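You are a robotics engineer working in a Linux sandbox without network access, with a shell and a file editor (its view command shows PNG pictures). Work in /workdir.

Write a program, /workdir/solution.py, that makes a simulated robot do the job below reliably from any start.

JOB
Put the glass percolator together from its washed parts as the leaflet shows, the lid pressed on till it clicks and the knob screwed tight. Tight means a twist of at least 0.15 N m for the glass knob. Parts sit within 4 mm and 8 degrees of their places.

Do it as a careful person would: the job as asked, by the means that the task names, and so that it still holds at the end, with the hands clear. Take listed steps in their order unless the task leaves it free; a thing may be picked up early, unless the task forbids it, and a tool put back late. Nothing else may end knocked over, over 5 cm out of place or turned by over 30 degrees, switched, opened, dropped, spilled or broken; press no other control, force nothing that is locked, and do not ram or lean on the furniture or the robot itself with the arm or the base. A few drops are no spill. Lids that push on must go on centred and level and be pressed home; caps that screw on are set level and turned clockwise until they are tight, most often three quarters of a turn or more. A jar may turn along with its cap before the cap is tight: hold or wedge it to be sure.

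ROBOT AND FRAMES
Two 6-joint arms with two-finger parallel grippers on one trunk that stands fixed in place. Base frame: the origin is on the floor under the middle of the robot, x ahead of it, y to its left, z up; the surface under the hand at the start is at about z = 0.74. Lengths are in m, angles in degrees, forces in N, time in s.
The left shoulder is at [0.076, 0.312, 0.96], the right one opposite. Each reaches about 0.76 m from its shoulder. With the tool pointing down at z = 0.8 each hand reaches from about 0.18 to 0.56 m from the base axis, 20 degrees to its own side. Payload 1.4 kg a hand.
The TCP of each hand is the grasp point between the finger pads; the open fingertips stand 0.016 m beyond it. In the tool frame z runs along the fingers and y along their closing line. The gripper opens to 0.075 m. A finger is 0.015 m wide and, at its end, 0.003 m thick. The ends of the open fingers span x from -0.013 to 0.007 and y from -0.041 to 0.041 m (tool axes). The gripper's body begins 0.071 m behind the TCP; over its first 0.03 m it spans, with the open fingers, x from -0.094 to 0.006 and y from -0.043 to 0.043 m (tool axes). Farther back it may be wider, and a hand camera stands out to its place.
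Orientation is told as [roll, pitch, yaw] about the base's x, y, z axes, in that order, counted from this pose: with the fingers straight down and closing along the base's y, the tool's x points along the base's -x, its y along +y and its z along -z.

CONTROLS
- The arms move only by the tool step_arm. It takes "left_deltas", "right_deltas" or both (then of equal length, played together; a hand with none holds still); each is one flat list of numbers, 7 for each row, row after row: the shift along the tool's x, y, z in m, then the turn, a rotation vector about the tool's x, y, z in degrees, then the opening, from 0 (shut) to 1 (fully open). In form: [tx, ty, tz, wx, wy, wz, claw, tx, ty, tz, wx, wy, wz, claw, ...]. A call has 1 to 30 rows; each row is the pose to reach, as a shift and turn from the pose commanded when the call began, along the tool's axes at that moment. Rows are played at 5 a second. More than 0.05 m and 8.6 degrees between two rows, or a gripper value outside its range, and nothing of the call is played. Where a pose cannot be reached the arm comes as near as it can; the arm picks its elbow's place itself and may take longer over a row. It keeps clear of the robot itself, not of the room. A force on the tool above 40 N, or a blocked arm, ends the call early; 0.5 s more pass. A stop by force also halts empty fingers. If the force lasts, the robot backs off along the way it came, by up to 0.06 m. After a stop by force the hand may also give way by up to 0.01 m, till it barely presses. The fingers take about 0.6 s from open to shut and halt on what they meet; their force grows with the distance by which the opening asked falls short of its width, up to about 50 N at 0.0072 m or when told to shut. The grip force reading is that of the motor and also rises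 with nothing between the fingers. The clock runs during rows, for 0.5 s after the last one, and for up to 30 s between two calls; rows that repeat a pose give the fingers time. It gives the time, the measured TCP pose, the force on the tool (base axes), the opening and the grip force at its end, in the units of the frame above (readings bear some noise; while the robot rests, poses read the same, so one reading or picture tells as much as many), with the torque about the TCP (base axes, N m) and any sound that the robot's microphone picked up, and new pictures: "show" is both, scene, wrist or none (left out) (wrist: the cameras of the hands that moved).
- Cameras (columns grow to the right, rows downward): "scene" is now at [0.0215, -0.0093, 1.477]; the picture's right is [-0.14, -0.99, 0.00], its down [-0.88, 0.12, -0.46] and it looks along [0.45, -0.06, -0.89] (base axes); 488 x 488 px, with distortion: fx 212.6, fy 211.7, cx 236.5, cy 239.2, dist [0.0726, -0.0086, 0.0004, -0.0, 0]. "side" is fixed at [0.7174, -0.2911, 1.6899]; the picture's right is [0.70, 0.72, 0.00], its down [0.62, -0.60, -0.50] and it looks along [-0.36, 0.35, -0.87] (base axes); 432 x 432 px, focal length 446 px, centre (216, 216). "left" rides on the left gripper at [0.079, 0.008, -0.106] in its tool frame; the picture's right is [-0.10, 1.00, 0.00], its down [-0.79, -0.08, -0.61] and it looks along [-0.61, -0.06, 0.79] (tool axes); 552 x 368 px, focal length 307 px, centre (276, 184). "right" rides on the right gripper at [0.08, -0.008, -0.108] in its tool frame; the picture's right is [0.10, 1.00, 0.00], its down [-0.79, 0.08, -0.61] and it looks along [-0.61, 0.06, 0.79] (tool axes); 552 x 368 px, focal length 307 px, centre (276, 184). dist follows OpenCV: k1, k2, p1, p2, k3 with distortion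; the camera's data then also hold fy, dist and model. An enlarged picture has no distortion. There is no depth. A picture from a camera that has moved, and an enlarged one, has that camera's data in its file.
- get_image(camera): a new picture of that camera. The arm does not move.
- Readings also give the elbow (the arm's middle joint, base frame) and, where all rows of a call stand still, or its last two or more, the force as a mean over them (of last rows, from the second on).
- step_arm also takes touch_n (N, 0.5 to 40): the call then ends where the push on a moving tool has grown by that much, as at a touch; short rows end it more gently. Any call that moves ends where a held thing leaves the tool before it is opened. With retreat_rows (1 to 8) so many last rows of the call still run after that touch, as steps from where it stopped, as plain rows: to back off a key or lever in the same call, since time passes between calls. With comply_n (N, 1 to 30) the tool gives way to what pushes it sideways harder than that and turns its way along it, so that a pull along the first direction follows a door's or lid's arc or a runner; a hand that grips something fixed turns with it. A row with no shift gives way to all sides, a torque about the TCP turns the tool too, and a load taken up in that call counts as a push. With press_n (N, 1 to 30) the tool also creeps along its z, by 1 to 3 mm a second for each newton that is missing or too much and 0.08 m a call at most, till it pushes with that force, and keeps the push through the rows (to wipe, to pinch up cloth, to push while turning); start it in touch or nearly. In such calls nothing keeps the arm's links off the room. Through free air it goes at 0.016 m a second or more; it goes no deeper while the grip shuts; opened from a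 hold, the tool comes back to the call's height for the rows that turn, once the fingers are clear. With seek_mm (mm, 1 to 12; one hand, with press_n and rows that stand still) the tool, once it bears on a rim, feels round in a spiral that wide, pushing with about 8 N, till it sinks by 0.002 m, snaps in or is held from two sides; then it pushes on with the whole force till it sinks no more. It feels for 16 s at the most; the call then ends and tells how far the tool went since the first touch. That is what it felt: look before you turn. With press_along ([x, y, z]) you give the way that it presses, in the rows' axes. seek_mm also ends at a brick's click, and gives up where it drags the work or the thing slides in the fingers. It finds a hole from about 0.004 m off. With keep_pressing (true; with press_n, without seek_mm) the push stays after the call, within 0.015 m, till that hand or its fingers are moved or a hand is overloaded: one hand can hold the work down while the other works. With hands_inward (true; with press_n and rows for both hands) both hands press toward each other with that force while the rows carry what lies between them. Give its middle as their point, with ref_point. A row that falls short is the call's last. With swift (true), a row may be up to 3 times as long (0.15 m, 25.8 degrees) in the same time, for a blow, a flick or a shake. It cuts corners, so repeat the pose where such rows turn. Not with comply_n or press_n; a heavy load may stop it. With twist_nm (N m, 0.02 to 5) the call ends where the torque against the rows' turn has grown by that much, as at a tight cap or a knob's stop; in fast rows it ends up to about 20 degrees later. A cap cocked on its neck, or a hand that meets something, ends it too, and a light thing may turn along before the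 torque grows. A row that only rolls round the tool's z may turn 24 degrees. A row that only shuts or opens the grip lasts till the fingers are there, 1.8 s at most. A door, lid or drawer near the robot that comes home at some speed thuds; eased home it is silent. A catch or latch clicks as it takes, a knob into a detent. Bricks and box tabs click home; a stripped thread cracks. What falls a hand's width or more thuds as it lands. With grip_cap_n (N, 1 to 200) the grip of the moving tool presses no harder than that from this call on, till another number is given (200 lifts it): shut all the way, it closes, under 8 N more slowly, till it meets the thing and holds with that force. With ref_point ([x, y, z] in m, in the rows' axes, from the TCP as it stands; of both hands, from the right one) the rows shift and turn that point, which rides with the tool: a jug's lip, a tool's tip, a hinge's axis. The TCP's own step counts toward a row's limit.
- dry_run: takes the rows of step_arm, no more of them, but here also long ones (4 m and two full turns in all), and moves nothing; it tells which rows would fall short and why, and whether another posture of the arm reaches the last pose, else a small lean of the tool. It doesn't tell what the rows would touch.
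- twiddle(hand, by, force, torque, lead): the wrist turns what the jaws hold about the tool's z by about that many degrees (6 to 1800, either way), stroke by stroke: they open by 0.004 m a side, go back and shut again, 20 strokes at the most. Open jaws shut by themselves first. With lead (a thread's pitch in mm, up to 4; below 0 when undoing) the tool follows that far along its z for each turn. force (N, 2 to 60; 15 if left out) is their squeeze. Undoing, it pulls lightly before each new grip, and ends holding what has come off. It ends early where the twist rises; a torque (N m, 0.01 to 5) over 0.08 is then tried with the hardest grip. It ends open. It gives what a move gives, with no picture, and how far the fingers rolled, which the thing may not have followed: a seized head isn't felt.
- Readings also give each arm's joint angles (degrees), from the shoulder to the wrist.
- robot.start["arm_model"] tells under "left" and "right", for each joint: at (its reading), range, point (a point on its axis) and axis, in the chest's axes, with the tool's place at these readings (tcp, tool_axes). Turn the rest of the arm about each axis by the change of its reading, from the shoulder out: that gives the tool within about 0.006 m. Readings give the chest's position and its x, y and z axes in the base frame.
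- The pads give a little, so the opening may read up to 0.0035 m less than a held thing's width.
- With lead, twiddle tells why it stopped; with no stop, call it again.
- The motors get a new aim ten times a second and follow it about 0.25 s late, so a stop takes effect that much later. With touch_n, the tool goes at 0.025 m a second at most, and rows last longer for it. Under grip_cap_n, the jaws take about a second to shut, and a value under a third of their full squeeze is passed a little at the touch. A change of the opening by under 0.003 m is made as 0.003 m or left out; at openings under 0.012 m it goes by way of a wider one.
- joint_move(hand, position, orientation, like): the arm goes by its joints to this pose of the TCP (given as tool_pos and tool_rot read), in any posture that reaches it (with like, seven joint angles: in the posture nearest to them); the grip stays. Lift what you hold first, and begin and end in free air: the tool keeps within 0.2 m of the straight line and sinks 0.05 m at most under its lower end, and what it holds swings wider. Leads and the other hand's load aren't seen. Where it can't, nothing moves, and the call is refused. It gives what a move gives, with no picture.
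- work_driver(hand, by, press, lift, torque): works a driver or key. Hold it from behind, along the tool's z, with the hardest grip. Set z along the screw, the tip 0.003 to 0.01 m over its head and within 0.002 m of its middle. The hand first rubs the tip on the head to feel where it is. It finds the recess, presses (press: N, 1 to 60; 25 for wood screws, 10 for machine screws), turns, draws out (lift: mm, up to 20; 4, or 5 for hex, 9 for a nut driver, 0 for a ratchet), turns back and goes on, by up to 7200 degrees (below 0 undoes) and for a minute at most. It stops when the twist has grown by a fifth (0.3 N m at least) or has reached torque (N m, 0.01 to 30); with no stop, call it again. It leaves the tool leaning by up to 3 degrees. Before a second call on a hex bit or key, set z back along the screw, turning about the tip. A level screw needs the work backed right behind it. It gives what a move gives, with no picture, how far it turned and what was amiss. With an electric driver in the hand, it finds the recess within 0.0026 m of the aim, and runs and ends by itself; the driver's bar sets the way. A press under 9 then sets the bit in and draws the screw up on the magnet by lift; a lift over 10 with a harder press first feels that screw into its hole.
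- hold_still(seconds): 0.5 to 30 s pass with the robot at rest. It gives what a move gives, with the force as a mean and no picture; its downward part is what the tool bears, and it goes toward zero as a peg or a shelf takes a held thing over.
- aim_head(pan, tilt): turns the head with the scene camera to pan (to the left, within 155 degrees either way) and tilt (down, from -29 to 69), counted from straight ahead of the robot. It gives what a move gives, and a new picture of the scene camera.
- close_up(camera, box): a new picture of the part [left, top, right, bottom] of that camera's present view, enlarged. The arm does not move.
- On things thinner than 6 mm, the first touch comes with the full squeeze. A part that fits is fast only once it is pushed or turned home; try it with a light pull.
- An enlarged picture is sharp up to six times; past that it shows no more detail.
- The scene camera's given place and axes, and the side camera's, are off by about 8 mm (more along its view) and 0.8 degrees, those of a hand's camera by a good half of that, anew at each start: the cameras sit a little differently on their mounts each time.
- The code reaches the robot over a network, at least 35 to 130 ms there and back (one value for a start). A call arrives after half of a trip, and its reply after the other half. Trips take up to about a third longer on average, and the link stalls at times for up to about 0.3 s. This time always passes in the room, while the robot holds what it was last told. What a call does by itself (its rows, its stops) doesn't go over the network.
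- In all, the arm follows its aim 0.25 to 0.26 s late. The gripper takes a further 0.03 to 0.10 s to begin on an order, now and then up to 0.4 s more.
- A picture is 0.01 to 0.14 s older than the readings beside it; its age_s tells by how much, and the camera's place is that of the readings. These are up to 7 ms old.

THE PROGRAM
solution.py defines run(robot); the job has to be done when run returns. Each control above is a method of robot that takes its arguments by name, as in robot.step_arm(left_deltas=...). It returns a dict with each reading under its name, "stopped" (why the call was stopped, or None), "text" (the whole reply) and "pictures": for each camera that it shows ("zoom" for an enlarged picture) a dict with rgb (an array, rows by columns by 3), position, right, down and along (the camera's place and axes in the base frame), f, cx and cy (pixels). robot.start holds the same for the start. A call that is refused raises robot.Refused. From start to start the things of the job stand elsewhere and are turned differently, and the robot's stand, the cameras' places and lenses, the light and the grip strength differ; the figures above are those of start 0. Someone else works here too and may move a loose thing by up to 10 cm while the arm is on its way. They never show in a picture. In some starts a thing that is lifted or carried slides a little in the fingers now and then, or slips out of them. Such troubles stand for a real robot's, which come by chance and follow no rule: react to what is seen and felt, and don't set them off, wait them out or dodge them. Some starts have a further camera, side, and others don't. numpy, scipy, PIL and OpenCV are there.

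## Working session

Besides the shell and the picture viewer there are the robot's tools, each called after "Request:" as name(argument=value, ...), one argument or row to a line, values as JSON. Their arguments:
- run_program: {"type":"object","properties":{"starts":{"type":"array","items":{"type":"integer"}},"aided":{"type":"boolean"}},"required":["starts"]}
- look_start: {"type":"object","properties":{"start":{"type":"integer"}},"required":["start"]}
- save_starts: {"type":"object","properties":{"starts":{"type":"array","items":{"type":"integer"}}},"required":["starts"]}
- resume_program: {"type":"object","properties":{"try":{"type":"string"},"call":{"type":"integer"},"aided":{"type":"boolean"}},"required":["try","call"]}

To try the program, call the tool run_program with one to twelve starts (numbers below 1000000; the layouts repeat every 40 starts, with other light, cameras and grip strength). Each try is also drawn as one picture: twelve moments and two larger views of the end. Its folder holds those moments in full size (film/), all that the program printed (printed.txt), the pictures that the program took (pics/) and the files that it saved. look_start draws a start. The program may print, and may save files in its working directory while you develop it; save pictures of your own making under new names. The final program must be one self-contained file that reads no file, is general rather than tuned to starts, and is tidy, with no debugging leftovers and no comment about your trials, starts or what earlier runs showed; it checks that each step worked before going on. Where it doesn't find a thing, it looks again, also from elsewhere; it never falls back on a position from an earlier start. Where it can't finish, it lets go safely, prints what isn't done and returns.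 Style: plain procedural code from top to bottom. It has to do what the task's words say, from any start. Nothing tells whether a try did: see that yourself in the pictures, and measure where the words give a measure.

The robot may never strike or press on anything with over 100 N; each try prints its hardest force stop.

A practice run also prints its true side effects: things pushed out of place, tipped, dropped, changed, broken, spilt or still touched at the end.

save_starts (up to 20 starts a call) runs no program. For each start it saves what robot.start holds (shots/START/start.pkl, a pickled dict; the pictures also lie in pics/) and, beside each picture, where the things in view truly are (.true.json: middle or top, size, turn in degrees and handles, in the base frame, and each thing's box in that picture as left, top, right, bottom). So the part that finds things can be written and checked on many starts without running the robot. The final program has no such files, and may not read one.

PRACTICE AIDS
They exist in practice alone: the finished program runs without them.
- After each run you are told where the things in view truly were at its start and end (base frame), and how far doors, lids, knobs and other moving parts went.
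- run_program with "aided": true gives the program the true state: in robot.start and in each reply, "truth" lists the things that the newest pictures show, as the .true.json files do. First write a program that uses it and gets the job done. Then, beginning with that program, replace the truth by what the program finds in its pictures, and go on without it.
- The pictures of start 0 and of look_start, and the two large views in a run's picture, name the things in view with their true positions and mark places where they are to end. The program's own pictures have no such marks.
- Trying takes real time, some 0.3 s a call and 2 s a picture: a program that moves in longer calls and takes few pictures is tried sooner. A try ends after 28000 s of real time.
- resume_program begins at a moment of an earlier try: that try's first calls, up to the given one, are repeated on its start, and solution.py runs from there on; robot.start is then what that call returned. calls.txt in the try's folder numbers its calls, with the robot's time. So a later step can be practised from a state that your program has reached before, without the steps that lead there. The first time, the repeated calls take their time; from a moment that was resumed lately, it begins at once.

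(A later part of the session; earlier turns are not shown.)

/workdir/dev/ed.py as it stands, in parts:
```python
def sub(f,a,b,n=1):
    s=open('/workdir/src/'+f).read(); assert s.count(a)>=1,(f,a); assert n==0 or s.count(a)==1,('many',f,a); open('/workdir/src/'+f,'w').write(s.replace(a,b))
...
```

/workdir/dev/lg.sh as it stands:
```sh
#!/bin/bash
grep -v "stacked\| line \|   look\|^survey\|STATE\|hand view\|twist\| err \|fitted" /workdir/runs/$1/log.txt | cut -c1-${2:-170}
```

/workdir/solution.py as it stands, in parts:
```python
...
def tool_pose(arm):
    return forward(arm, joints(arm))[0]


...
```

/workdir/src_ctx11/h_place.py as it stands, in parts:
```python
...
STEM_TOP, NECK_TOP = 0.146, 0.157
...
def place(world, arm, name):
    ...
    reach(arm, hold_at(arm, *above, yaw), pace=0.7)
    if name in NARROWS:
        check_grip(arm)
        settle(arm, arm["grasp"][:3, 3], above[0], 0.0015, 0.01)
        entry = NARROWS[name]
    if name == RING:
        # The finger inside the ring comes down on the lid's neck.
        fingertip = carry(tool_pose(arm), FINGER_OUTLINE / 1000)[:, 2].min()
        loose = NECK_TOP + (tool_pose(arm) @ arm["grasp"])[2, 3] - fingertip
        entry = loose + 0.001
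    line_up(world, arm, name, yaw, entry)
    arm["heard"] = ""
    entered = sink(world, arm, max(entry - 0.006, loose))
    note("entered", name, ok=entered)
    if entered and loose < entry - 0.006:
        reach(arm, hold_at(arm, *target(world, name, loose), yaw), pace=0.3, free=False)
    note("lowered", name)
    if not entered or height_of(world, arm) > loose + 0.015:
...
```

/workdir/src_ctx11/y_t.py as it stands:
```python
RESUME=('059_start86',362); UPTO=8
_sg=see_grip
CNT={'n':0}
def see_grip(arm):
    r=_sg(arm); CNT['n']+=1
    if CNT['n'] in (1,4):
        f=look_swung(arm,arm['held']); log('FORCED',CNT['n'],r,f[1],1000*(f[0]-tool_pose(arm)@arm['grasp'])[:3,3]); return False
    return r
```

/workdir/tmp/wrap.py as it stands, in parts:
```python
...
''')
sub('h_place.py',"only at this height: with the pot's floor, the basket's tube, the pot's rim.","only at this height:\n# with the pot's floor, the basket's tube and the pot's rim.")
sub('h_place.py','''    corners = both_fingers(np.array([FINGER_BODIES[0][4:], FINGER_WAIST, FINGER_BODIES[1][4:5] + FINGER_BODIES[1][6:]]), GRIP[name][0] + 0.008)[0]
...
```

```bash
cd /workdir; dev/lg.sh 063_start86 220
```

```text
setup [[-85.32]] [[5.93]]
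  MOVED 396 draining board [0.333, 0.288, 0.75] [0.327, 0.291, 0.75] -106.0 -110.0 0
  396 picked ring grasp=[ 1.12 16.45 10.7 ] open=5.8 pitch=-48.9 roll=-1.1 true-pot [-132.21  307.2 ] z 66 tilt 3 | bel [-137.78  308.3    65.45] F [-1.  1.  1.]
best 0.32030684365143025 (0.3, 0.45, 30) 41.10238810834425
  400 pre ring  true-pot [-159.21  501.2 ] z 23 tilt 90 | bel [-168.28  504.21   49.03] F [ 0. -0.  0.]
  402 pre ring  true-pot [-159.21  501.2 ] z 8 tilt 89 | bel [-168.47  505.49   34.44] F [2. 1. 1.]
  404 pre ring  true-pot [-158.21  501.2 ] z 6 tilt 89 | bel [-167.87  505.57   31.77] F [1. 0. 0.]
  406 down ring  true-pot [-159.21  501.2 ] z -7 tilt 90 | bel [-168.61  505.22   18.66] F [ 2. -0.  1.]
  408 let go ring  true-pot [-160.21  503.2 ] z -8 tilt 90 F [ 2.  1. -0.]
  410 away ring  true-pot [-160.21  503.2 ] z -9 tilt 90 F [-0.  0. -1.]
  411 trouble ring  true-pot [-160.21  503.2 ] z -9 tilt 90 F [-0.  0. -1.]
  426 route ring cost=1.0 left=1.0 yaw=78.6 pitch=-28.0 goal=0.0
  tipped sealing ring s0.95 at [302.13 453.22 759.62] axis [-0.87 -0.49  0.  ]
  429 route ring drag=-14.25 left=1.0 how=[32.36 35.  ] shift=[-0.06 -0.06  0.  ]
  439 dragged ring  true-pot [-180.21  492.2 ] z 0 tilt 0 F [ 0.  1. -1.]
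  440 route ring cost=1.18 left=1.0 yaw=92.65 pitch=-28.0 goal=0.0
  465 picked ring grasp=[ 5.43 17.25 16.76] open=2.9 pitch=-28.17 roll=0.06 true-pot [-180.21  491.2 ] z 44 tilt 0 | bel [-189.92  497.03   44.61] F [-0. -0.  1.]
  501 entered ring ok=0.0 true-pot [-1.21  2.2 ] z 156 tilt 5 | bel [ -1.71   1.39 157.61] F [ 2. -1.  2.]
  502 lowered ring  true-pot [-1.21  2.2 ] z 156 tilt 5 | bel [ -1.71   1.39 157.61] F [ 2. -1.  2.]
PRINT 502 sealing ring: the sealing ring does not go on
  503 trouble ring  true-pot [-1.21  2.2 ] z 156 tilt 5 | bel [ -1.71   1.39 157.61] F [ 2. -1.  2.]
  !! 525 stopped in row 6 (left hand): the held thing left the tool; the commanded pose is now the measured one []
PRINT 525 sealing ring: the left arm stopped: stopped in row 6 (left hand): the held thing left the tool; the commanded pose is now the measured one
  526 trouble ring  true-pot [-0.21  3.2 ] z 140 tilt 30 F [-0.  0. -0.]
  546 ring ring flat=0.16 caught=0.78 at=[ -0.57   1.68 152.54] tilt_=[-8.44 27.05] true-pot [-0.21  3.2 ] z 140 tilt 30 F [-1. -1. -2.]
  570 fork ring off=[  0.19  -0.33 158.17] askew=1.24 true-pot [-0.21  1.2 ] z 145 tilt 15 F [-2. -0. -1.]
  572 forked ring off=[  2.13   1.08 151.43] true-pot [0.79 1.2 ] z 143 tilt 0 F [1. 1. 1.]
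  577 ring ring flat=0.69 caught=0.38 at=[ -3.16  -2.29 154.31] tilt_=[-16.97 -11.36] true-pot [0.79 1.2 ] z 143 tilt 0 F [-0.  0. -0.]
  577 route knob cost=12.15 left=1.0 yaw=70.33 pitch=36.0 goal=[  0.31   0.15   0.74 -15.97  36.  ]
  tipped glass knob s0.24 at [490.77  34.25 739.97] axis [-0.92  0.39  0.08]
PRINT 583 glass knob: the glass knob is not where it was
  584 trouble knob  true-pot [ 93.79 -20.8 ] z 0 tilt 0 F [-2.  1. -1.] yaws [44.0, 23.0, -91.0]
  603 route knob cost=4.67 left=0.0 yaw=-82.47 pitch=10.0 goal=[ 0.49 -0.24  0.74  7.95 10.  ]
  621 picked knob grasp=[-2.44  0.01 20.1 ] open=36.7 pitch=9.43 roll=-0.08 true-pot [ 93.79 -20.8 ] z 41 tilt 0 | bel [ 93.42 -20.02  44.61] F [ 5.  2. -1.] yaws [44.0, 23.0, -91.0]
  625 down knob  true-pot [  20.79 -182.8 ] z 0 tilt 0 | bel [  23.41 -181.9     3.3 ] F [2. 0. 3.] yaws [137.0, 23.0, -91.0]
  627 route knob cost=0.01 left=0.0 yaw=8.01 pitch=-22.0 goal=0.0
  643 picked knob grasp=[ 4.16 -0.11 21.63] open=36.7 pitch=-22.85 roll=0.14 true-pot [  24.79 -181.8 ] z 50 tilt 1 | bel [  26.17 -180.37   50.58] F [-0. -0.  0.] yaws [137.0, 23.0, -91.0]
  661 entered knob ok=1.0 true-pot [-0.21  1.2 ] z 153 tilt 0 | bel [  0.07  -0.08 151.98] F [-0. -1. -0.] yaws [160.0, 23.0, -91.0]
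  662 lowered knob  true-pot [-0.21  1.2 ] z 153 tilt 0 | bel [  0.07  -0.08 151.98] F [-0. -1. -0.] yaws [160.0, 23.0, -91.0]
  665 released knob  true-pot [-0.21  1.2 ] z 153 tilt 0 F [-1. -1. -1.] yaws [160.0, 23.0, -91.0]
  667 stroke knob left=0.0 pitch=-10.0 first=90.77 last=-29.23
  999 tight knob  true-pot [0.38 0.22] z 147 tilt 0 F [-0.  0. -0.] yaws [128.0, 1.0, -93.0]
PRINT 1001 The percolator is put together.
PRINT 1002 END 962s [('stem', 4, 0), ('spring', 62, 0), ('collar', 80, 0), ('basket', 89, 0), ('filter', 91, 0), ('plate', 125, 0), ('lid', 125, 0), ('ring', 143, 0), ('knob', 147, 0)]
peak MB 428
```

```bash
cd /workdir; grep "twist\|stroke\|tight" runs/063_start86/log.txt | cut -c1-200 | tail -30; for r in runs/058* runs/059*; do echo $(basename $r) $(grep "stroke knob\|tight knob" $r/log.txt | awk '{print $1}' | tr '\n' ' '); done; cat src/i_knob.py
```

```text
  667 stroke knob left=0.0 pitch=-10.0 first=90.77 last=-29.23
  691 twist knob by=12.0 torque=0.06 extra=-0.0 force=16.0 true-pot [-0.21  1.2 ] z 152 tilt 0 F [-2. -1. 15.] yaws [41.0, 23.0, -91.0]
  725 twist knob by=12.0 torque=0.05 extra=-0.02 force=16.0 true-pot [-0.21  1.2 ] z 151 tilt 0 F [-6. -2. 13.] yaws [-78.0, 23.0, -91.0]
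  764 twist knob by=12.0 torque=0.05 extra=-0.01 force=16.0 true-pot [-0.21  1.2 ] z 151 tilt 0 F [-4. -2. 13.] yaws [163.0, 23.0, -91.0]
  809 twist knob by=12.0 torque=0.06 extra=-0.01 force=16.0 true-pot [-0.21  1.2 ] z 150 tilt 0 F [-4. -3. 12.] yaws [43.0, 23.0, -91.0]
  831 twist knob by=12.0 torque=0.06 extra=-0.01 force=16.0 true-pot [-0.21  1.2 ] z 149 tilt 0 F [-2. -0. 16.] yaws [-77.0, 23.0, -91.0]
  867 twist knob by=12.0 torque=0.06 extra=-0.01 force=16.0 true-pot [-0.21  0.2 ] z 149 tilt 0 F [-5. -2. 13.] yaws [162.0, 23.0, -91.0]
  899 twist knob by=12.0 torque=0.05 extra=-0.02 force=16.0 true-pot [-0.21  1.2 ] z 148 tilt 0 F [-0. -0. 15.] yaws [42.0, 23.0, -91.0]
  924 twist knob by=12.0 torque=0.08 extra=0.01 force=16.0 true-pot [-0.21  1.2 ] z 147 tilt 0 F [-1.  0. 15.] yaws [-78.0, 23.0, -91.0]
  965 twist knob by=12.0 torque=0.12 extra=0.04 force=16.0 true-pot [0.79 1.2 ] z 147 tilt 0 F [-3. -2. 13.] yaws [162.0, 23.0, -91.0]
  980 twist knob by=120.0 torque=0.24 extra=0.17 force=16.0 true-pot [-0.21  1.2 ] z 147 tilt 0 F [ 2.  1. 17.] yaws [152.0, 22.0, -91.0]
  983 twist knob by=108.0 torque=0.26 extra=0.19 force=27.0 true-pot [-0.21  1.2 ] z 147 tilt 0 F [-0. -0. 25.] yaws [149.0, 19.0, -91.0]
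  985 twist knob by=102.0 torque=0.23 extra=0.15 force=27.0 true-pot [-0.41  1.21] z 147 tilt 0 F [-2. -2. 26.] yaws [145.0, 16.0, -92.0]
  987 twist knob by=96.0 torque=0.28 extra=0.21 force=27.0 true-pot [0.59 1.21] z 147 tilt 0 F [-4. -3. 26.] yaws [141.0, 13.0, -92.0]
  989 twist knob by=90.0 torque=0.25 extra=0.17 force=27.0 true-pot [0.59 1.21] z 147 tilt 0 F [-3. -3. 26.] yaws [137.0, 9.0, -92.0]
  991 twist knob by=84.0 torque=0.29 extra=0.21 force=27.0 true-pot [0.38 1.22] z 147 tilt 0 F [-3. -1. 27.] yaws [132.0, 5.0, -93.0]
  993 twist knob by=78.0 torque=0.3 extra=0.23 force=27.0 true-pot [0.38 0.22] z 147 tilt 0 F [-3. -2. 26.] yaws [128.0, 1.0, -93.0]
  999 tight knob  true-pot [0.38 0.22] z 147 tilt 0 F [-0.  0. -0.] yaws [128.0, 1.0, -93.0]
058_start40 477 745
058_start43 384 613
058_start44 420 641
058_start47 458 692
058_start49 405 640
058_start51 515 765
058_start53 468 813
058_start54 592 841
059_start56 441 724
059_start57 476 701
059_start58 462 704
059_start61 473 741
059_start64 418 650
059_start67 493 735
059_start82 512 808
059_start86


# ---------------------------------------------------------------- screwing the knob tight

TIGHT, MOST_TURN = 0.15, 1700
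LIGHT_PRESS, HARD_PRESS = 16, 27


def twist(arm, by, force):
    """Turn the held knob clockwise about the vertical while pressing on it. Gives the torque that this took."""
    start, middle = tool_pose(arm), carry(arm["grasp"], UP * 0.01)
    centre = carry(start, middle)
    turns = turn(np.outer(np.radians(np.linspace(0, by, 4)[1:]), -UP))
    shove(arm, frame(turns, centre - turns @ centre) @ start, middle, force)
    now, reply = tool_pose(arm), arm["reply"]
    lever = now[:3, 3] - carry(now, middle)
    return (reply[arm["hand"] + "_torque"] + np.cross(lever, reply.get(arm["hand"] + "_mean force", arm["force"])))[2]


def grip_knob(world, arm, yaw, pitch):
    """Turn the open hand round the knob to that yaw and grip it."""
    height = PLACE[KNOB][1] - 0.002
    now = heading(tool_pose(arm)[:3, 1]) - 90
    yaws = np.linspace(yaw + (now - yaw + 180) % 360 - 180, yaw, 8)
    poses = grip_pose(KNOB, pot_axis(world, height + 0.003), yaws, pitch)
    glide(arm, inverse(arm, poses, joints(arm), 1.0)[0], pace=0.8)
    see_pot(world, arm, 0.006)
    at = pot_axis(world, height)
    settle(arm, PAD, carry(grip_pose(KNOB, at, yaw, pitch), PAD), 0.001, 0.0012)
    set_gap(arm, 0, grip_cap_n=200)
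    send(arm, [arm["aim"]] * 2)
    if arm["opening"] < GRIP[KNOB][0] - 0.007:
        raise Trouble("the knob is not in the fingers")
    arm["grasp"] = np.linalg.inv(tool_pose(arm)) @ upright(at)


def best_stroke(world):
    """The arm and pitch that turn the knob best, and the yaws between which they can.
    An arm that has begun goes on, since only it knows what the loose knob feels like."""
    at, strokes = pot_axis(world, PLACE[KNOB][1]), []
    for arm in [arm for arm in world["arms"].values() if len(arm["idle"]) > 4] or world["arms"].values():
        yaws = heading(at - arm["base"]) + YAWS
        for pitch in (-10, -16, -22, -28, -34):
            cost = postures(world, arm, grip_pose(KNOB, at, yaws, pitch), UP * 0.02, wide_gap(KNOB), (POT, KNOB))[1]
            cost += retry_cost(world, arm, yaws, pitch)
            strokes += [(cost[k:k + steps + 1].max() + 6 / steps - pitch / 20, arm, pitch, yaws[k + steps], yaws[k])
                        for steps in (8, 6, 4, 2) for k in range(len(yaws) - steps)]
    best = min(strokes, key=lambda x: x[0])
    if best[0] == np.inf:
        raise Trouble("the hand has no room to turn the knob")
    return best[1:]


def stroke(arm, by, idle, stiff):
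    """Turn the knob by up to so much, step by step, and note the torque of each step as idle or as stiff.
    While the knob is stiff it is pressed hard, so that lid and pot stay put. Gives True once it is tight."""
    force = 0
    while by > 0:
        want, step = (HARD_PRESS, 6.0) if stiff else (LIGHT_PRESS, 12.0)
        if force != want:
            force = want
            press(arm, PAD, force)
        torque = twist(arm, step, force)
        extra = torque - np.median(idle) if len(idle) > 4 else 0.0
        note("twist", KNOB, by=by, torque=torque, extra=extra, force=force)
        by -= step
        if extra > 0.08:
            stiff.append(extra)
        else:
            idle.append(torque)
            stiff.clear()
        if len(stiff) > 3 and np.mean(stiff[-3:]) > TIGHT + 0.05:
            return True
        if len(stiff) > 9 and np.mean(np.sort(stiff)[-4:]) > TIGHT:
            return True
    return False


def screw_knob(world):
    """Run the knob down stroke by stroke till it is tight."""
    arm, pitch, first, last = best_stroke(world)
    note("stroke", KNOB, left=arm["hand"] == "left", pitch=pitch, first=first, last=last)
    world["failed"].append((arm["hand"], (first + last) / 2, pitch))
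    park(world, arm["other"])
    at = pot_axis(world, PLACE[KNOB][1])
    come_to_pot(world, arm, [grip_pose(KNOB, at + UP * 0.035, (first + last) / 2, pitch)], wide_gap(KNOB))
    for height in (0.035, 0.004):
        reach(arm, grip_pose(KNOB, pot_axis(world, PLACE[KNOB][1] + height), (first + last) / 2, pitch), pace=0.5)
    idle, stiff, tight = arm["idle"], arm["stiff"], False
    for _ in range(int(MOST_TURN / (first - last))):
        grip_knob(world, arm, first, pitch)
        tight = stroke(arm, first - last, idle, stiff)
        press(arm, PAD, 0)
        set_gap(arm, wide_gap(KNOB))
        if tight or len(stiff) > 30:
            break
    rise(arm, 0.035, pace=0.5)
    if not tight:
        raise Trouble("the knob does not get tight")
    see_pot(world, arm, 0.006)
    above = see_knob(world, arm)
    note("tight", KNOB)
    if above is not None and above > 0.002:
        stiff.clear()
        raise Trouble("the knob is stiff before it is down")
```

```bash
cd /workdir; python3 - <<'EOF'
import sys; sys.path.insert(0,'dev')
from ed import *
sub('h_place.py','''        loose = NECK_TOP + (tool_pose(arm) @ arm["grasp"])[2, 3] - fingertip
''','''        loose = NECK_TOP + max((tool_pose(arm) @ arm["grasp"])[2, 3] - fingertip, -0.001)
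''')
EOF
echo > src/y_t.py; dev/b.sh x_dev.py y_t.py; python3 -c "import ast;ast.parse(open('solution.py').read())"
```

```text
(no output)
```

Request:
run_program(
  starts=[88,90,100,102,103,105,106,126],
  aided=true,
)

```text
start 88: the program ran to its end; ended at 1201 s after 812 calls; force stops 0; side effects: none; picture: runs/064_start88/film.png
truly, at the start (base frame, m): percolator pot middle [0.405, -0.186, 0.806], turned 128.0 degrees; pump stem middle [0.368, -0.015, 0.811], turned 109.0 degrees; basket spring middle [0.346, 0.291, 0.749], turned 111.0 degrees; brass collar middle [0.539, 0.216, 0.744], turned 88.0 degrees; coffee basket middle [0.422, -0.355, 0.758], turned -87.0 degrees; mesh filter middle [0.259, -0.147, 0.75], turned 49.0 degrees; spreader plate middle [0.478, 0.212, 0.748], turned 159.0 degrees; sealing ring middle [0.355, 0.074, 0.762], turned -84.0 degrees; pot lid middle [0.23, -0.345, 0.756], turned -6.0 degrees; glass knob middle [0.334, -0.522, 0.754], turned 118.0 degrees; draining board middle [0.35, 0.124, 0.75], turned -84.0 degrees
truly, at the end (base frame, m): percolator pot middle [0.404, -0.187, 0.806], turned 127.0 degrees; pump stem middle [0.41, -0.197, 0.815], turned 81.0 degrees; basket spring middle [0.409, -0.197, 0.811], turned 46.0 degrees; brass collar middle [0.411, -0.197, 0.824], turned 64.0 degrees; coffee basket middle [0.41, -0.197, 0.847], turned -62.0 degrees; mesh filter middle [0.41, -0.197, 0.841], turned -28.0 degrees; spreader plate middle [0.41, -0.196, 0.872], turned 90.0 degrees; sealing ring middle [0.411, -0.198, 0.885], turned -97.0 degrees; pot lid middle [0.411, -0.197, 0.881], turned -8.0 degrees; glass knob middle [0.411, -0.197, 0.901], turned 150.0 degrees
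spreader plate: the right arm stopped: stopped in row 5 (right hand): the held thing left the tool; the commanded pose is now the measured one
pot lid: the right arm stopped: stopped in row 8 (right hand): the held thing left the tool; the commanded pose is now the measured one
The percolator is put together.
END 1578s [('stem', 4, 0), ('spring', 62, 0), ('collar', 80, 0), ('basket', 89, 0), ('filter', 91, 0), ('plate', 125, 0), ('lid', 125, 0), ('ring', 143, 0), ('knob', 147, 0)]

start 90: the program ran to its end; ended at 1113 s after 795 calls; force stops 0; side effects: none; picture: runs/064_start90/film.png
truly, at the start (base frame, m): percolator pot middle [0.44, -0.02, 0.806], turned 113.0 degrees; pump stem middle [0.206, 0.272, 0.811], turned 140.0 degrees; basket spring middle [0.264, 0.538, 0.749], turned -60.0 degrees; brass collar middle [0.378, 0.319, 0.744], turned -177.0 degrees; coffee basket middle [0.502, 0.133, 0.758], turned -116.0 degrees; mesh filter middle [0.687, 0.103, 0.75], turned -66.0 degrees; spreader plate middle [0.526, 0.312, 0.748], turned -80.0 degrees; sealing ring middle [0.202, 0.395, 0.762], turned -33.0 degrees; pot lid middle [0.331, 0.229, 0.756], turned -15.0 degrees; glass knob middle [0.723, 0.179, 0.754], turned -81.0 degrees; draining board middle [0.159, 0.421, 0.75], turned -33.0 degrees; leaflet middle [0.588, 0.48, 0.873], turned -43.0 degrees
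truly, at the end (base frame, m): percolator pot middle [0.44, -0.019, 0.806], turned 112.0 degrees; pump stem middle [0.444, -0.03, 0.815], turned 94.0 degrees; brass collar middle [0.445, -0.031, 0.824], turned 122.0 degrees; coffee basket middle [0.444, -0.03, 0.847], turned -104.0 degrees; mesh filter middle [0.444, -0.03, 0.841], turned -87.0 degrees; spreader plate middle [0.444, -0.03, 0.872], turned -123.0 degrees; sealing ring middle [0.445, -0.032, 0.885], turned -132.0 degrees; pot lid middle [0.445, -0.031, 0.881], turned -25.0 degrees; glass knob middle [0.445, -0.031, 0.901], turned -135.0 degrees; draining board middle [0.144, 0.416, 0.75], turned -37.0 degrees
coffee basket: the coffee basket is not where it was
The percolator is put together.
END 1460s [('stem', 4, 0), ('spring', 62, 0), ('collar', 80, 0), ('basket', 89, 0), ('filter', 91, 0), ('plate', 125, 0), ('lid', 125, 0), ('ring', 143, 0), ('knob', 147, 0)]

start 100: the program ran to its end; ended at 1108 s after 766 calls; force stops 0; side effects: none; picture: runs/064_start100/film.png
truly, at the start (base frame, m): percolator pot middle [0.404, -0.127, 0.806], turned -34.0 degrees; pump stem middle [0.595, -0.107, 0.811], turned -83.0 degrees; basket spring middle [0.597, 0.182, 0.749], turned 84.0 degrees; brass collar middle [0.736, 0.045, 0.744], turned 62.0 degrees; coffee basket middle [0.506, -0.411, 0.758], turned 120.0 degrees; mesh filter middle [0.506, -0.295, 0.75], turned -122.0 degrees; spreader plate middle [0.57, 0.006, 0.748], turned 123.0 degrees; sealing ring middle [0.33, 0.024, 0.762], turned -113.0 degrees; pot lid middle [0.351, -0.328, 0.756], turned -78.0 degrees; glass knob middle [0.383, -0.454, 0.754], turned 15.0 degrees; draining board middle [0.35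, 0.07, 0.75], turned -113.0 degrees
truly, at the end (base frame, m): percolator pot middle [0.404, -0.127, 0.806], turned -35.0 degrees; pump stem middle [0.392, -0.119, 0.815], turned -62.0 degrees; basket spring middle [0.392, -0.119, 0.811], turned 59.0 degrees; brass collar middle [0.392, -0.12, 0.824], turned 72.0 degrees; coffee basket middle [0.392, -0.12, 0.847], turned 161.0 degrees; mesh filter middle [0.392, -0.12, 0.841], turned -108.0 degrees; spreader plate middle [0.392, -0.119, 0.872], turned 100.0 degrees; sealing ring middle [0.393, -0.119, 0.885], turned -140.0 degrees; pot lid middle [0.393, -0.119, 0.881], turned -55.0 degrees; glass knob middle [0.393, -0.119, 0.901], turned 47.0 degrees
brass collar: the brass collar is not where it was
The percolator is put together.
END 1515s [('stem', 4, 0), ('spring', 62, 0), ('collar', 80, 0), ('basket', 89, 0), ('filter', 91, 0), ('plate', 125, 0), ('lid', 125, 0), ('ring', 143, 0), ('knob', 147, 0)]

start 102: the program ran to its end; ended at 1283 s after 849 calls; force stops 0; side effects: none; picture: runs/064_start102/film.png
truly, at the start (base frame, m): percolator pot middle [0.432, 0.006, 0.806], turned 114.0 degrees; pump stem middle [0.292, 0.005, 0.811], turned -104.0 degrees; basket spring middle [0.573, 0.22, 0.746], turned -52.0 degrees; brass collar middle [0.422, 0.186, 0.744], turned 36.0 degrees; coffee basket middle [0.485, -0.148, 0.758], turned 164.0 degrees; mesh filter middle [0.52, -0.29, 0.75], turned 19.0 degrees; spreader plate middle [0.536, 0.195, 0.748], turned -87.0 degrees; sealing ring middle [0.192, 0.095, 0.762], turned -92.0 degrees; pot lid middle [0.218, -0.368, 0.756], turned 172.0 degrees; glass knob middle [0.364, -0.414, 0.754], turned 144.0 degrees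; draining board middle [0.194, 0.145, 0.75], turned -92.0 degrees
truly, at the end (base frame, m): percolator pot middle [0.432, 0.005, 0.806], turned 111.0 degrees; pump stem middle [0.436, -0.007, 0.815], turned -93.0 degrees; basket spring middle [0.436, -0.007, 0.811], turned 150.0 degrees; brass collar middle [0.436, -0.007, 0.824], turned -19.0 degrees; coffee basket middle [0.435, -0.007, 0.847], turned 179.0 degrees; mesh filter middle [0.435, -0.007, 0.841], turned 77.0 degrees; spreader plate middle [0.437, -0.007, 0.872], turned -118.0 degrees; sealing ring middle [0.437, -0.008, 0.885], turned 150.0 degrees; pot lid middle [0.437, -0.007, 0.881], turned -93.0 degrees; glass knob middle [0.437, -0.007, 0.901], turned -179.0 degrees; draining board middle [0.198, 0.148, 0.75], turned -90.0 degrees
mesh filter: the mesh filter is not where it was
pot lid: the right arm stopped: out of reach
The percolator is put together.
END 1598s [('stem', 4, 0), ('spring', 62, 180), ('collar', 80, 0), ('basket', 89, 0), ('filter', 91, 0), ('plate', 125, 0), ('lid', 125, 0), ('ring', 143, 0), ('knob', 147, 0)]

start 103: the program ran to its end; ended at 1051 s after 734 calls; force stops 0; side effects: none; picture: runs/064_start103/film.png
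truly, at the start (base frame, m): percolator pot middle [0.533, -0.124, 0.806], turned -177.0 degrees; pump stem middle [0.587, -0.02, 0.811], turned -32.0 degrees; basket spring middle [0.45, 0.363, 0.749], turned -122.0 degrees; brass collar middle [0.507, 0.018, 0.744], turned -2.0 degrees; coffee basket middle [0.438, -0.234, 0.758], turned 75.0 degrees; mesh filter middle [0.775, -0.233, 0.75], turned -22.0 degrees; spreader plate middle [0.403, 0.106, 0.748], turned 1.0 degrees; sealing ring middle [0.535, 0.204, 0.762], turned -79.0 degrees; pot lid middle [0.573, -0.33, 0.756], turned 100.0 degrees; glass knob middle [0.405, -0.022, 0.754], turned 79.0 degrees; draining board middle [0.526, 0.254, 0.75], turned -79.0 degrees
truly, at the end (base frame, m): percolator pot middle [0.534, -0.122, 0.806], turned 179.0 degrees; pump stem middle [0.545, -0.123, 0.815], turned -29.0 degrees; brass collar middle [0.545, -0.123, 0.824], turned -37.0 degrees; coffee basket middle [0.545, -0.123, 0.847], turned 81.0 degrees; mesh filter middle [0.545, -0.122, 0.841], turned 0.0 degrees; spreader plate middle [0.545, -0.122, 0.872], turned -31.0 degrees; sealing ring middle [0.547, -0.123, 0.885], turned -147.0 degrees; pot lid middle [0.546, -0.123, 0.881], turned 108.0 degrees; glass knob middle [0.546, -0.123, 0.901], turned 36.0 degrees
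The percolator is put together.
END 1497s [('stem', 4, 0), ('spring', 62, 0), ('collar', 80, 0), ('basket', 89, 0), ('filter', 91, 0), ('plate', 125, 0), ('lid', 125, 0), ('ring', 143, 0), ('knob', 147, 0)]

start 105: the program ran to its end; ended at 1105 s after 782 calls; force stops 0; side effects: none; picture: runs/064_start105/film.png
truly, at the start (base frame, m): percolator pot middle [0.525, 0.32, 0.806], turned -82.0 degrees; pump stem middle [0.536, 0.026, 0.811], turned 134.0 degrees; basket spring middle [0.486, 0.102, 0.749], turned 128.0 degrees; brass collar middle [0.29, 0.347, 0.744], turned -174.0 degrees; coffee basket middle [0.279, -0.124, 0.758], turned 98.0 degrees; mesh filter middle [0.577, -0.271, 0.75], turned -163.0 degrees; spreader plate middle [0.294, 0.247, 0.748], turned -85.0 degrees; sealing ring middle [0.376, 0.245, 0.762], turned -91.0 degrees; pot lid middle [0.335, 0.024, 0.756], turned -99.0 degrees; glass knob middle [0.435, -0.28, 0.754], turned -68.0 degrees; draining board middle [0.376, 0.295, 0.75], turned -91.0 degrees
truly, at the end (base frame, m): percolator pot middle [0.524, 0.32, 0.806], turned -83.0 degrees; pump stem middle [0.522, 0.332, 0.815], turned 173.0 degrees; basket spring middle [0.521, 0.332, 0.811], turned 159.0 degrees; brass collar middle [0.522, 0.332, 0.824], turned -128.0 degrees; coffee basket middle [0.522, 0.332, 0.847], turned -148.0 degrees; mesh filter middle [0.522, 0.332, 0.841], turned -88.0 degrees; spreader plate middle [0.521, 0.332, 0.872], turned -24.0 degrees; sealing ring middle [0.523, 0.332, 0.885], turned -102.0 degrees; pot lid middle [0.523, 0.332, 0.881], turned -68.0 degrees; glass knob middle [0.523, 0.332, 0.901], turned -8.0 degrees; draining board middle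 [0.376, 0.295, 0.75], turned -91.0 degrees
brass collar: the left arm stopped: stopped in row 5 (left hand): the held thing left the tool; the commanded pose is now the measured one
coffee basket: the left arm stopped: stopped in row 6 (left hand): the held thing left the tool; the commanded pose is now the measured one
The percolator is put together.
END 1523s [('stem', 4, 0), ('spring', 62, 0), ('collar', 80, 0), ('basket', 89, 0), ('filter', 91, 0), ('plate', 125, 0), ('lid', 125, 0), ('ring', 143, 0), ('knob', 147, 0)]

start 106: the program ran to its end; ended at 1580 s after 1000 calls; force stops 0; side effects: none; picture: runs/064_start106/film.png
truly, at the start (base frame, m): percolator pot middle [0.418, -0.256, 0.806], turned -165.0 degrees; pump stem middle [0.589, -0.025, 0.811], turned -157.0 degrees; basket spring middle [0.483, 0.242, 0.746], turned -133.0 degrees; brass collar middle [0.585, 0.163, 0.744], turned 14.0 degrees; coffee basket middle [0.484, -0.132, 0.758], turned 5.0 degrees; mesh filter middle [0.571, -0.214, 0.75], turned 29.0 degrees; spreader plate middle [0.514, 0.212, 0.748], turned -95.0 degrees; sealing ring middle [0.35, 0.129, 0.762], turned -89.0 degrees; pot lid middle [0.44, -0.452, 0.756], turned -6.0 degrees; glass knob middle [0.582, -0.384, 0.754], turned -16.0 degrees; draining board middle [0.349, 0.179, 0.75], turned -89.0 degrees
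truly, at the end (base frame, m): percolator pot middle [0.371, -0.234, 0.806], turned -169.0 degrees; pump stem middle [0.382, -0.232, 0.815], turned -175.0 degrees; basket spring middle [0.382, -0.232, 0.811], turned -180.0 degrees; brass collar middle [0.382, -0.232, 0.824], turned -27.0 degrees; coffee basket middle [0.382, -0.232, 0.847], turned 8.0 degrees; mesh filter middle [0.382, -0.231, 0.841], turned 8.0 degrees; spreader plate middle [0.382, -0.232, 0.872], turned -145.0 degrees; sealing ring middle [0.384, -0.231, 0.885], turned -107.0 degrees; pot lid middle [0.383, -0.232, 0.881], turned 12.0 degrees; glass knob middle [0.383, -0.232, 0.901], turned -19.0 degrees
pump stem: the pot is not where it was
basket spring: the basket spring is not where it was
basket spring: the basket spring is not where it was
basket spring: the basket spring is not where it was
basket spring: no hand can take the basket spring where it is
basket spring: the basket spring is not in the fingers
The percolator is put together.
END 1935s [('stem', 4, 0), ('spring', 62, 0), ('collar', 80, 0), ('basket', 89, 0), ('filter', 91, 0), ('plate', 125, 0), ('lid', 125, 0), ('ring', 143, 0), ('knob', 147, 0)]

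start 126: the program ran to its end; ended at 1141 s after 756 calls; force stops 0; side effects: none; picture: runs/064_start126/film.png
truly, at the start (base frame, m): percolator pot middle [0.453, -0.078, 0.806], turned -92.0 degrees; pump stem middle [0.518, 0.212, 0.811], turned 28.0 degrees; basket spring middle [0.415, 0.059, 0.749], turned 65.0 degrees; brass collar middle [0.338, 0.013, 0.744], turned 108.0 degrees; coffee basket middle [0.526, -0.306, 0.758], turned 104.0 degrees; mesh filter middle [0.346, -0.068, 0.75], turned 76.0 degrees; spreader plate middle [0.617, 0.183, 0.748], turned -94.0 degrees; sealing ring middle [0.319, 0.24, 0.762], turned -106.0 degrees; pot lid middle [0.384, -0.275, 0.756], turned -2.0 degrees; glass knob middle [0.547, -0.087, 0.754], turned 44.0 degrees; draining board middle [0.333, 0.288, 0.75], turned -106.0 degrees
truly, at the end (base frame, m): percolator pot middle [0.453, -0.078, 0.806], turned -91.0 degrees; pump stem middle [0.453, -0.066, 0.815], turned 23.0 degrees; basket spring middle [0.452, -0.066, 0.811], turned 12.0 degrees; brass collar middle [0.452, -0.066, 0.824], turned 136.0 degrees; coffee basket middle [0.453, -0.066, 0.847], turned 137.0 degrees; mesh filter middle [0.453, -0.066, 0.841], turned -7.0 degrees; spreader plate middle [0.453, -0.067, 0.872], turned -124.0 degrees; sealing ring middle [0.453, -0.065, 0.885], turned -151.0 degrees; pot lid middle [0.453, -0.065, 0.881], turned 24.0 degrees; glass knob middle [0.444, -0.071, 0.911], turned -140.0 degrees; draining board middle [0.333, 0.288, 0.75], turned -106.0 degrees
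glass knob: the glass knob is not in its place
glass knob: the glass knob is not in its place
glass knob: the pot is not where it was
glass knob: the pot is not where it was
glass knob: the pot is not where it was
glass knob: the pot is not where it was
glass knob: the pot is not where it was
glass knob: the pot is not where it was
giving up: the glass knob could not be fitted
not done: glass knob
END 1147s [('stem', 4, 0), ('spring', 62, 0), ('collar', 80, 0), ('basket', 89, 0), ('filter', 91, 0), ('plate', 125, 0), ('lid', 125, 0), ('ring', 143, 0), ('knob', 157, 180)]
```

```bash
cd /workdir; sed -n '/STATE.*glass knob/,$p' runs/064_start126/log.txt | grep -v " line " | cut -c1-210 | head -90
```

```text
STATE 401 glass knob
  hand view 408 [0.46 0.11 1.05]
  408 route knob cost=5.48 left=0.0 yaw=-82.41 pitch=20.0 goal=[ 0.43 -0.27  0.74  4.62 20.  ]
   look glass knob s0.53 d [ 0.54  0.81 -0.84] tilt [2.05 1.26]
  tipped glass knob s0.82 at [554.52 -92.75 771.89] axis [ 0.01 -0.06 -1.  ]
  414 route knob cost=1.98 left=0.0 yaw=-82.33 pitch=36.0 goal=[  0.58  -0.18   0.74  12.99 -46.  ]
   look glass knob s0.81 d [0.87 0.02 7.95] tilt [-2.42 -3.8 ]
   look glass knob s0.79 d [-1.25  0.53 -0.51] tilt [ 2.34 -5.24]
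   look glass knob s0.17 d [0.56 0.72 0.04] tilt [ 2.82 -5.15]
   look glass knob s0.78 d [ 0.09  0.07 -6.69] tilt [-3.73 -5.83]
   look glass knob s0.89 d [ 1.04  0.26 -3.96] tilt [-4.   -4.32]
  433 picked knob grasp=[3.6  1.82 7.  ] open=36.5 pitch=-140.38 roll=-4.54 true-pot [ 94.79 -20.8 ] z 43 tilt 1 | bel [ 96.72 -22.7   71.76] F [ 2.  0. -0.] yaws [45.0, 24.0, -91.0]
  437 down knob  true-pot [ 122.79 -109.8 ] z -8 tilt 83 | bel [ 110.17 -113.76   21.6 ] F [ 1. -0. -0.] yaws [108.0, 24.0, -91.0]
  439 route knob cost=10.33 left=0.0 yaw=8.29 pitch=-22.0 goal=[  0.31  -0.48   0.74 308.29 -22.  ]
   look glass knob s0.45 d [-11.06   6.54 -17.69] tilt [54.88 13.71]
  tipped glass knob s0.46 at [ 559.36 -177.26  743.89] axis [ 0.95  0.25 -0.16]
   look glass knob s0.37 d [-0.52 -0.7  -3.92] tilt [54.86 10.33]
   look glass knob s0.47 d [-3.14 -1.51 -2.16] tilt [55.35  6.48]
   look glass knob s0.49 d [-0.74 -0.38  0.39] tilt [54.36  6.89]
   look glass knob s0.57 d [-2.76 -0.72  1.09] tilt [54.36  6.73]
   look glass knob s0.48 d [ 1.15  3.76 -1.56] tilt [52.45  8.27]
  459 picked knob grasp=[2.75 3.99 4.62] open=37.1 pitch=-134.08 roll=-4.65 true-pot [  95.79 -107.8 ] z 48 tilt 180 | bel [  82.74 -108.32   69.82] F [1. 0. 0.] yaws [74.0, 24.0, -91.0]
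  462 down knob  true-pot [-154.21 -406.8 ] z 0 tilt 180 | bel [-159.27 -399.72   20.51] F [-1.  2.  4.] yaws [8.0, 24.0, -91.0]
  464 route knob cost=1.69 left=0.0 yaw=-56.87 pitch=36.0 goal=[  0.4   -0.48   0.74 -27.92 -46.  ]
   look glass knob s0.24 d [  0.48  -6.45 -30.92] tilt [ 30.04 -48.66]
  tipped glass knob s0.42 at [ 305.21 -481.57  728.48] axis [-0.04  0.05  1.  ]
  467 route knob cost=0.16 left=0.0 yaw=-51.55 pitch=-22.0 goal=0.0
   look glass knob s0.36 d [ 3.93 -1.94  3.07] tilt [-0.36  2.82]
   look glass knob s0.40 d [ 1.66 -2.14 -2.77] tilt [0.87 0.71]
   look glass knob s0.37 d [-0.01  1.02  0.97] tilt [-1.73  0.48]
   look glass knob s0.32 d [ 0.48 -0.79  0.57] tilt [ 1.8  -0.47]
   look glass knob s0.34 d [ 3.21 -3.13 -1.24] tilt [ 0.12 -0.3 ]
   look glass knob s0.35 d [ 2.92 -3.24 -5.32] tilt [ 1.18 -0.56]
   look glass knob s0.35 d [ 10.32 -11.71  -9.3 ] tilt [ 3.82 -3.95]
  486 picked knob grasp=[-7.29  0.73 34.95] open=37.1 pitch=-27.74 roll=0.61 true-pot [-151.21 -408.8 ] z 43 tilt 180 | bel [-139.99 -427.06   36.03] F [-0. -1.  0.] yaws [8.0, 24.0, -91.0]
   look glass knob s0.28 d [-0.32 -0.1   0.14] tilt [1.38 0.14]
   look glass knob s0.36 d [-2.13 -3.3   1.33] tilt [1.41 3.81]
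   look pot lid s0.62 d [ 0.04 -1.25 -0.47] tilt [0.21 0.06]
   look glass knob s0.31 d [ 2.22  2.48 -1.6 ] tilt [ 2.99 -1.14]
   look glass knob s0.32 d [ 6.85  5.93 -5.  ] tilt [ 2.48 -0.74]
   look pot lid s0.50 d [ 0.19 -0.62 -0.22] tilt [0.21 0.  ]
   look glass knob s0.31 d [-0.53 -0.28  0.24] tilt [0.34 0.6 ]
   look glass knob s0.34 d [-2.52 -2.07  2.2 ] tilt [-2.25  0.05]
   look pot lid s0.53 d [-0.19  0.34 -0.03] tilt [ 0.2  -0.06]
   look glass knob s0.25 d [-0.15 -0.33  0.06] tilt [-2.67 -0.24]
   look glass knob s0.33 d [-7.56 -2.36  3.57] tilt [0.33 1.61]
   look pot lid s0.50 d [ 0.29 -0.47  0.27] tilt [ 0.16 -0.17]
   look glass knob s0.35 d [ 1.34 -0.78 -1.22] tilt [-1.91 -1.81]
   look glass knob s0.38 d [ 0.28 -1.44 -0.91] tilt [-1.25 -1.83]
   look pot lid s0.60 d [0.02 0.65 0.02] tilt [ 0.11 -0.19]
   look glass knob s0.33 d [ 0.58  0.43 -0.17] tilt [-1.71 -1.78]
   look glass knob s0.36 d [ 7.05  3.53 -2.22] tilt [-4.31 -1.89]
   look pot lid s0.60 d [-0.43  0.24 -0.28] tilt [ 0.15 -0.17]
   look glass knob s0.29 d [-0.04  0.13 -0.08] tilt [-0.01  0.71]
   look glass knob s0.35 d [ 0.29  0.24 -0.2 ] tilt [-0.19  0.51]
   look pot lid s0.54 d [ 0.32 -0.46  0.2 ] tilt [ 0.18 -0.06]
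  532 entered knob ok=1.0 true-pot [-22.21 -10.8 ] z 156 tilt 174 | bel [ -1.21   0.23 153.23] F [ 0. -0.  0.] yaws [90.0, 24.0, -91.0]
  533 lowered knob  true-pot [-22.21 -10.8 ] z 156 tilt 174 | bel [ -1.21   0.23 153.23] F [ 0. -0.  0.] yaws [90.0, 24.0, -91.0]
  !! 534 None ['heard: thud']
  536 released knob  true-pot [-119.21   16.2 ] z 0 tilt 180 F [ 0. -1.  0.] yaws [-91.0, 24.0, -91.0]
   look pot lid s0.75 d [ 0.12 -0.76  0.21] tilt [ 0.18 -0.03]
   stacked glass knob s0.15 top [  0.   0. 175.] z 147.0 tilt [0. 0.]
PRINT 538 glass knob: the glass knob is not in its place
  539 trouble knob  true-pot [-119.21   16.2 ] z 0 tilt 180 F [ 0. -1.  0.] yaws [-91.0, 24.0, -91.0]
survey {'pot': [9.0, -4.0, 0.0], 'knob': [12.0, -6.0, 0.0]}
  551 route knob cost=0.55 left=0.0 yaw=85.46 pitch=-22.0 goal=0.0
   look glass knob s0.36 d [-7.12  5.14  3.3 ] tilt [ 1.58 -2.42]
   look glass knob s0.34 d [-0.13  0.53 -0.48] tilt [ 1.22 -1.87]
   look glass knob s0.34 d [-0.27  1.21 -1.39] tilt [ 1.7  -1.38]
   look glass knob s0.36 d [ 1.37  3.17 -2.53] tilt [ 1.15 -0.01]
   look glass knob s0.35 d [ 1.43  2.97 -2.4 ] tilt [ 0.75 -0.2 ]
   look glass knob s0.35 d [-0.62  2.82 -0.92] tilt [0.43 1.35]
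   look glass knob s0.37 d [-0.57  2.15 -0.45] tilt [1.08 1.18]
  569 picked knob grasp=[ 2.17  0.92 22.05] open=37.1 pitch=-23.59 roll=-1.31 true-pot [-119.21   17.2 ] z 46 tilt 180 | bel [-121.32   23.01   44.81] F [-1. -0. -0.] yaws [-91.0, 24.0, -91.0]
   look glass knob s0.34 d [ 2.6   1.18 -2.32] tilt [-0.16  1.05]
   look glass knob s0.37 d [ 3.68  2.31 -3.24] tilt [-0.03  0.43]
   look pot lid s0.67 d [-0.62 -0.93  0.19] tilt [0.05 0.32]
   look glass knob s0.31 d [-0.39 -0.49  0.42] tilt [-0.12  0.34]
   look glass knob s0.28 d [  2.38   4.16 -25.76] tilt [-2.13 -0.74]
   look pot lid s0.61 d [-0.69  0.75 -0.25] tilt [-0.05  0.1 ]
   look glass knob s0.33 d [ 0.03 -0.04  0.04] tilt [-0.62  0.18]
   look glass knob s0.33 d [-1.06 -0.23  1.04] tilt [-1.49 -1.16]
   look pot lid s0.65 d [ 0.2  -0.19 -0.13] tilt [-0.02  0.1 ]
  590 entered knob ok=1.0 true-pot [-9.21 -4.8 ] z 157 tilt 180 | bel [ -0.68   0.07 155.66] F [-0.  0. -1.] yaws [-140.0, 24.0, -91.0]
  591 lowered knob  true-pot [-9.21 -4.8 ] z 157 tilt 180 | bel [ -0.68   0.07 155.66] F [-0.  0. -1.] yaws [-140.0, 24.0, -91.0]
  594 released knob  true-pot [-9.21 -4.8 ] z 157 tilt 180 F [-0. -1. -0.] yaws [-140.0, 24.0, -91.0]
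   look pot lid s0.77 d [ 0.2  -0.46 -0.  ] tilt [-0.02  0.18]
   stacked glass knob s0.33 top [ -2.11  -0.61 180.67] z 152.7 tilt [ 0.71 -1.94]
PRINT 596 glass knob: the glass knob is not in its place
  597 trouble knob  true-pot [-9.21 -4.8 ] z 157 tilt 180 F [-0. -1. -0.] yaws [-140.0, 24.0, -91.0]
```

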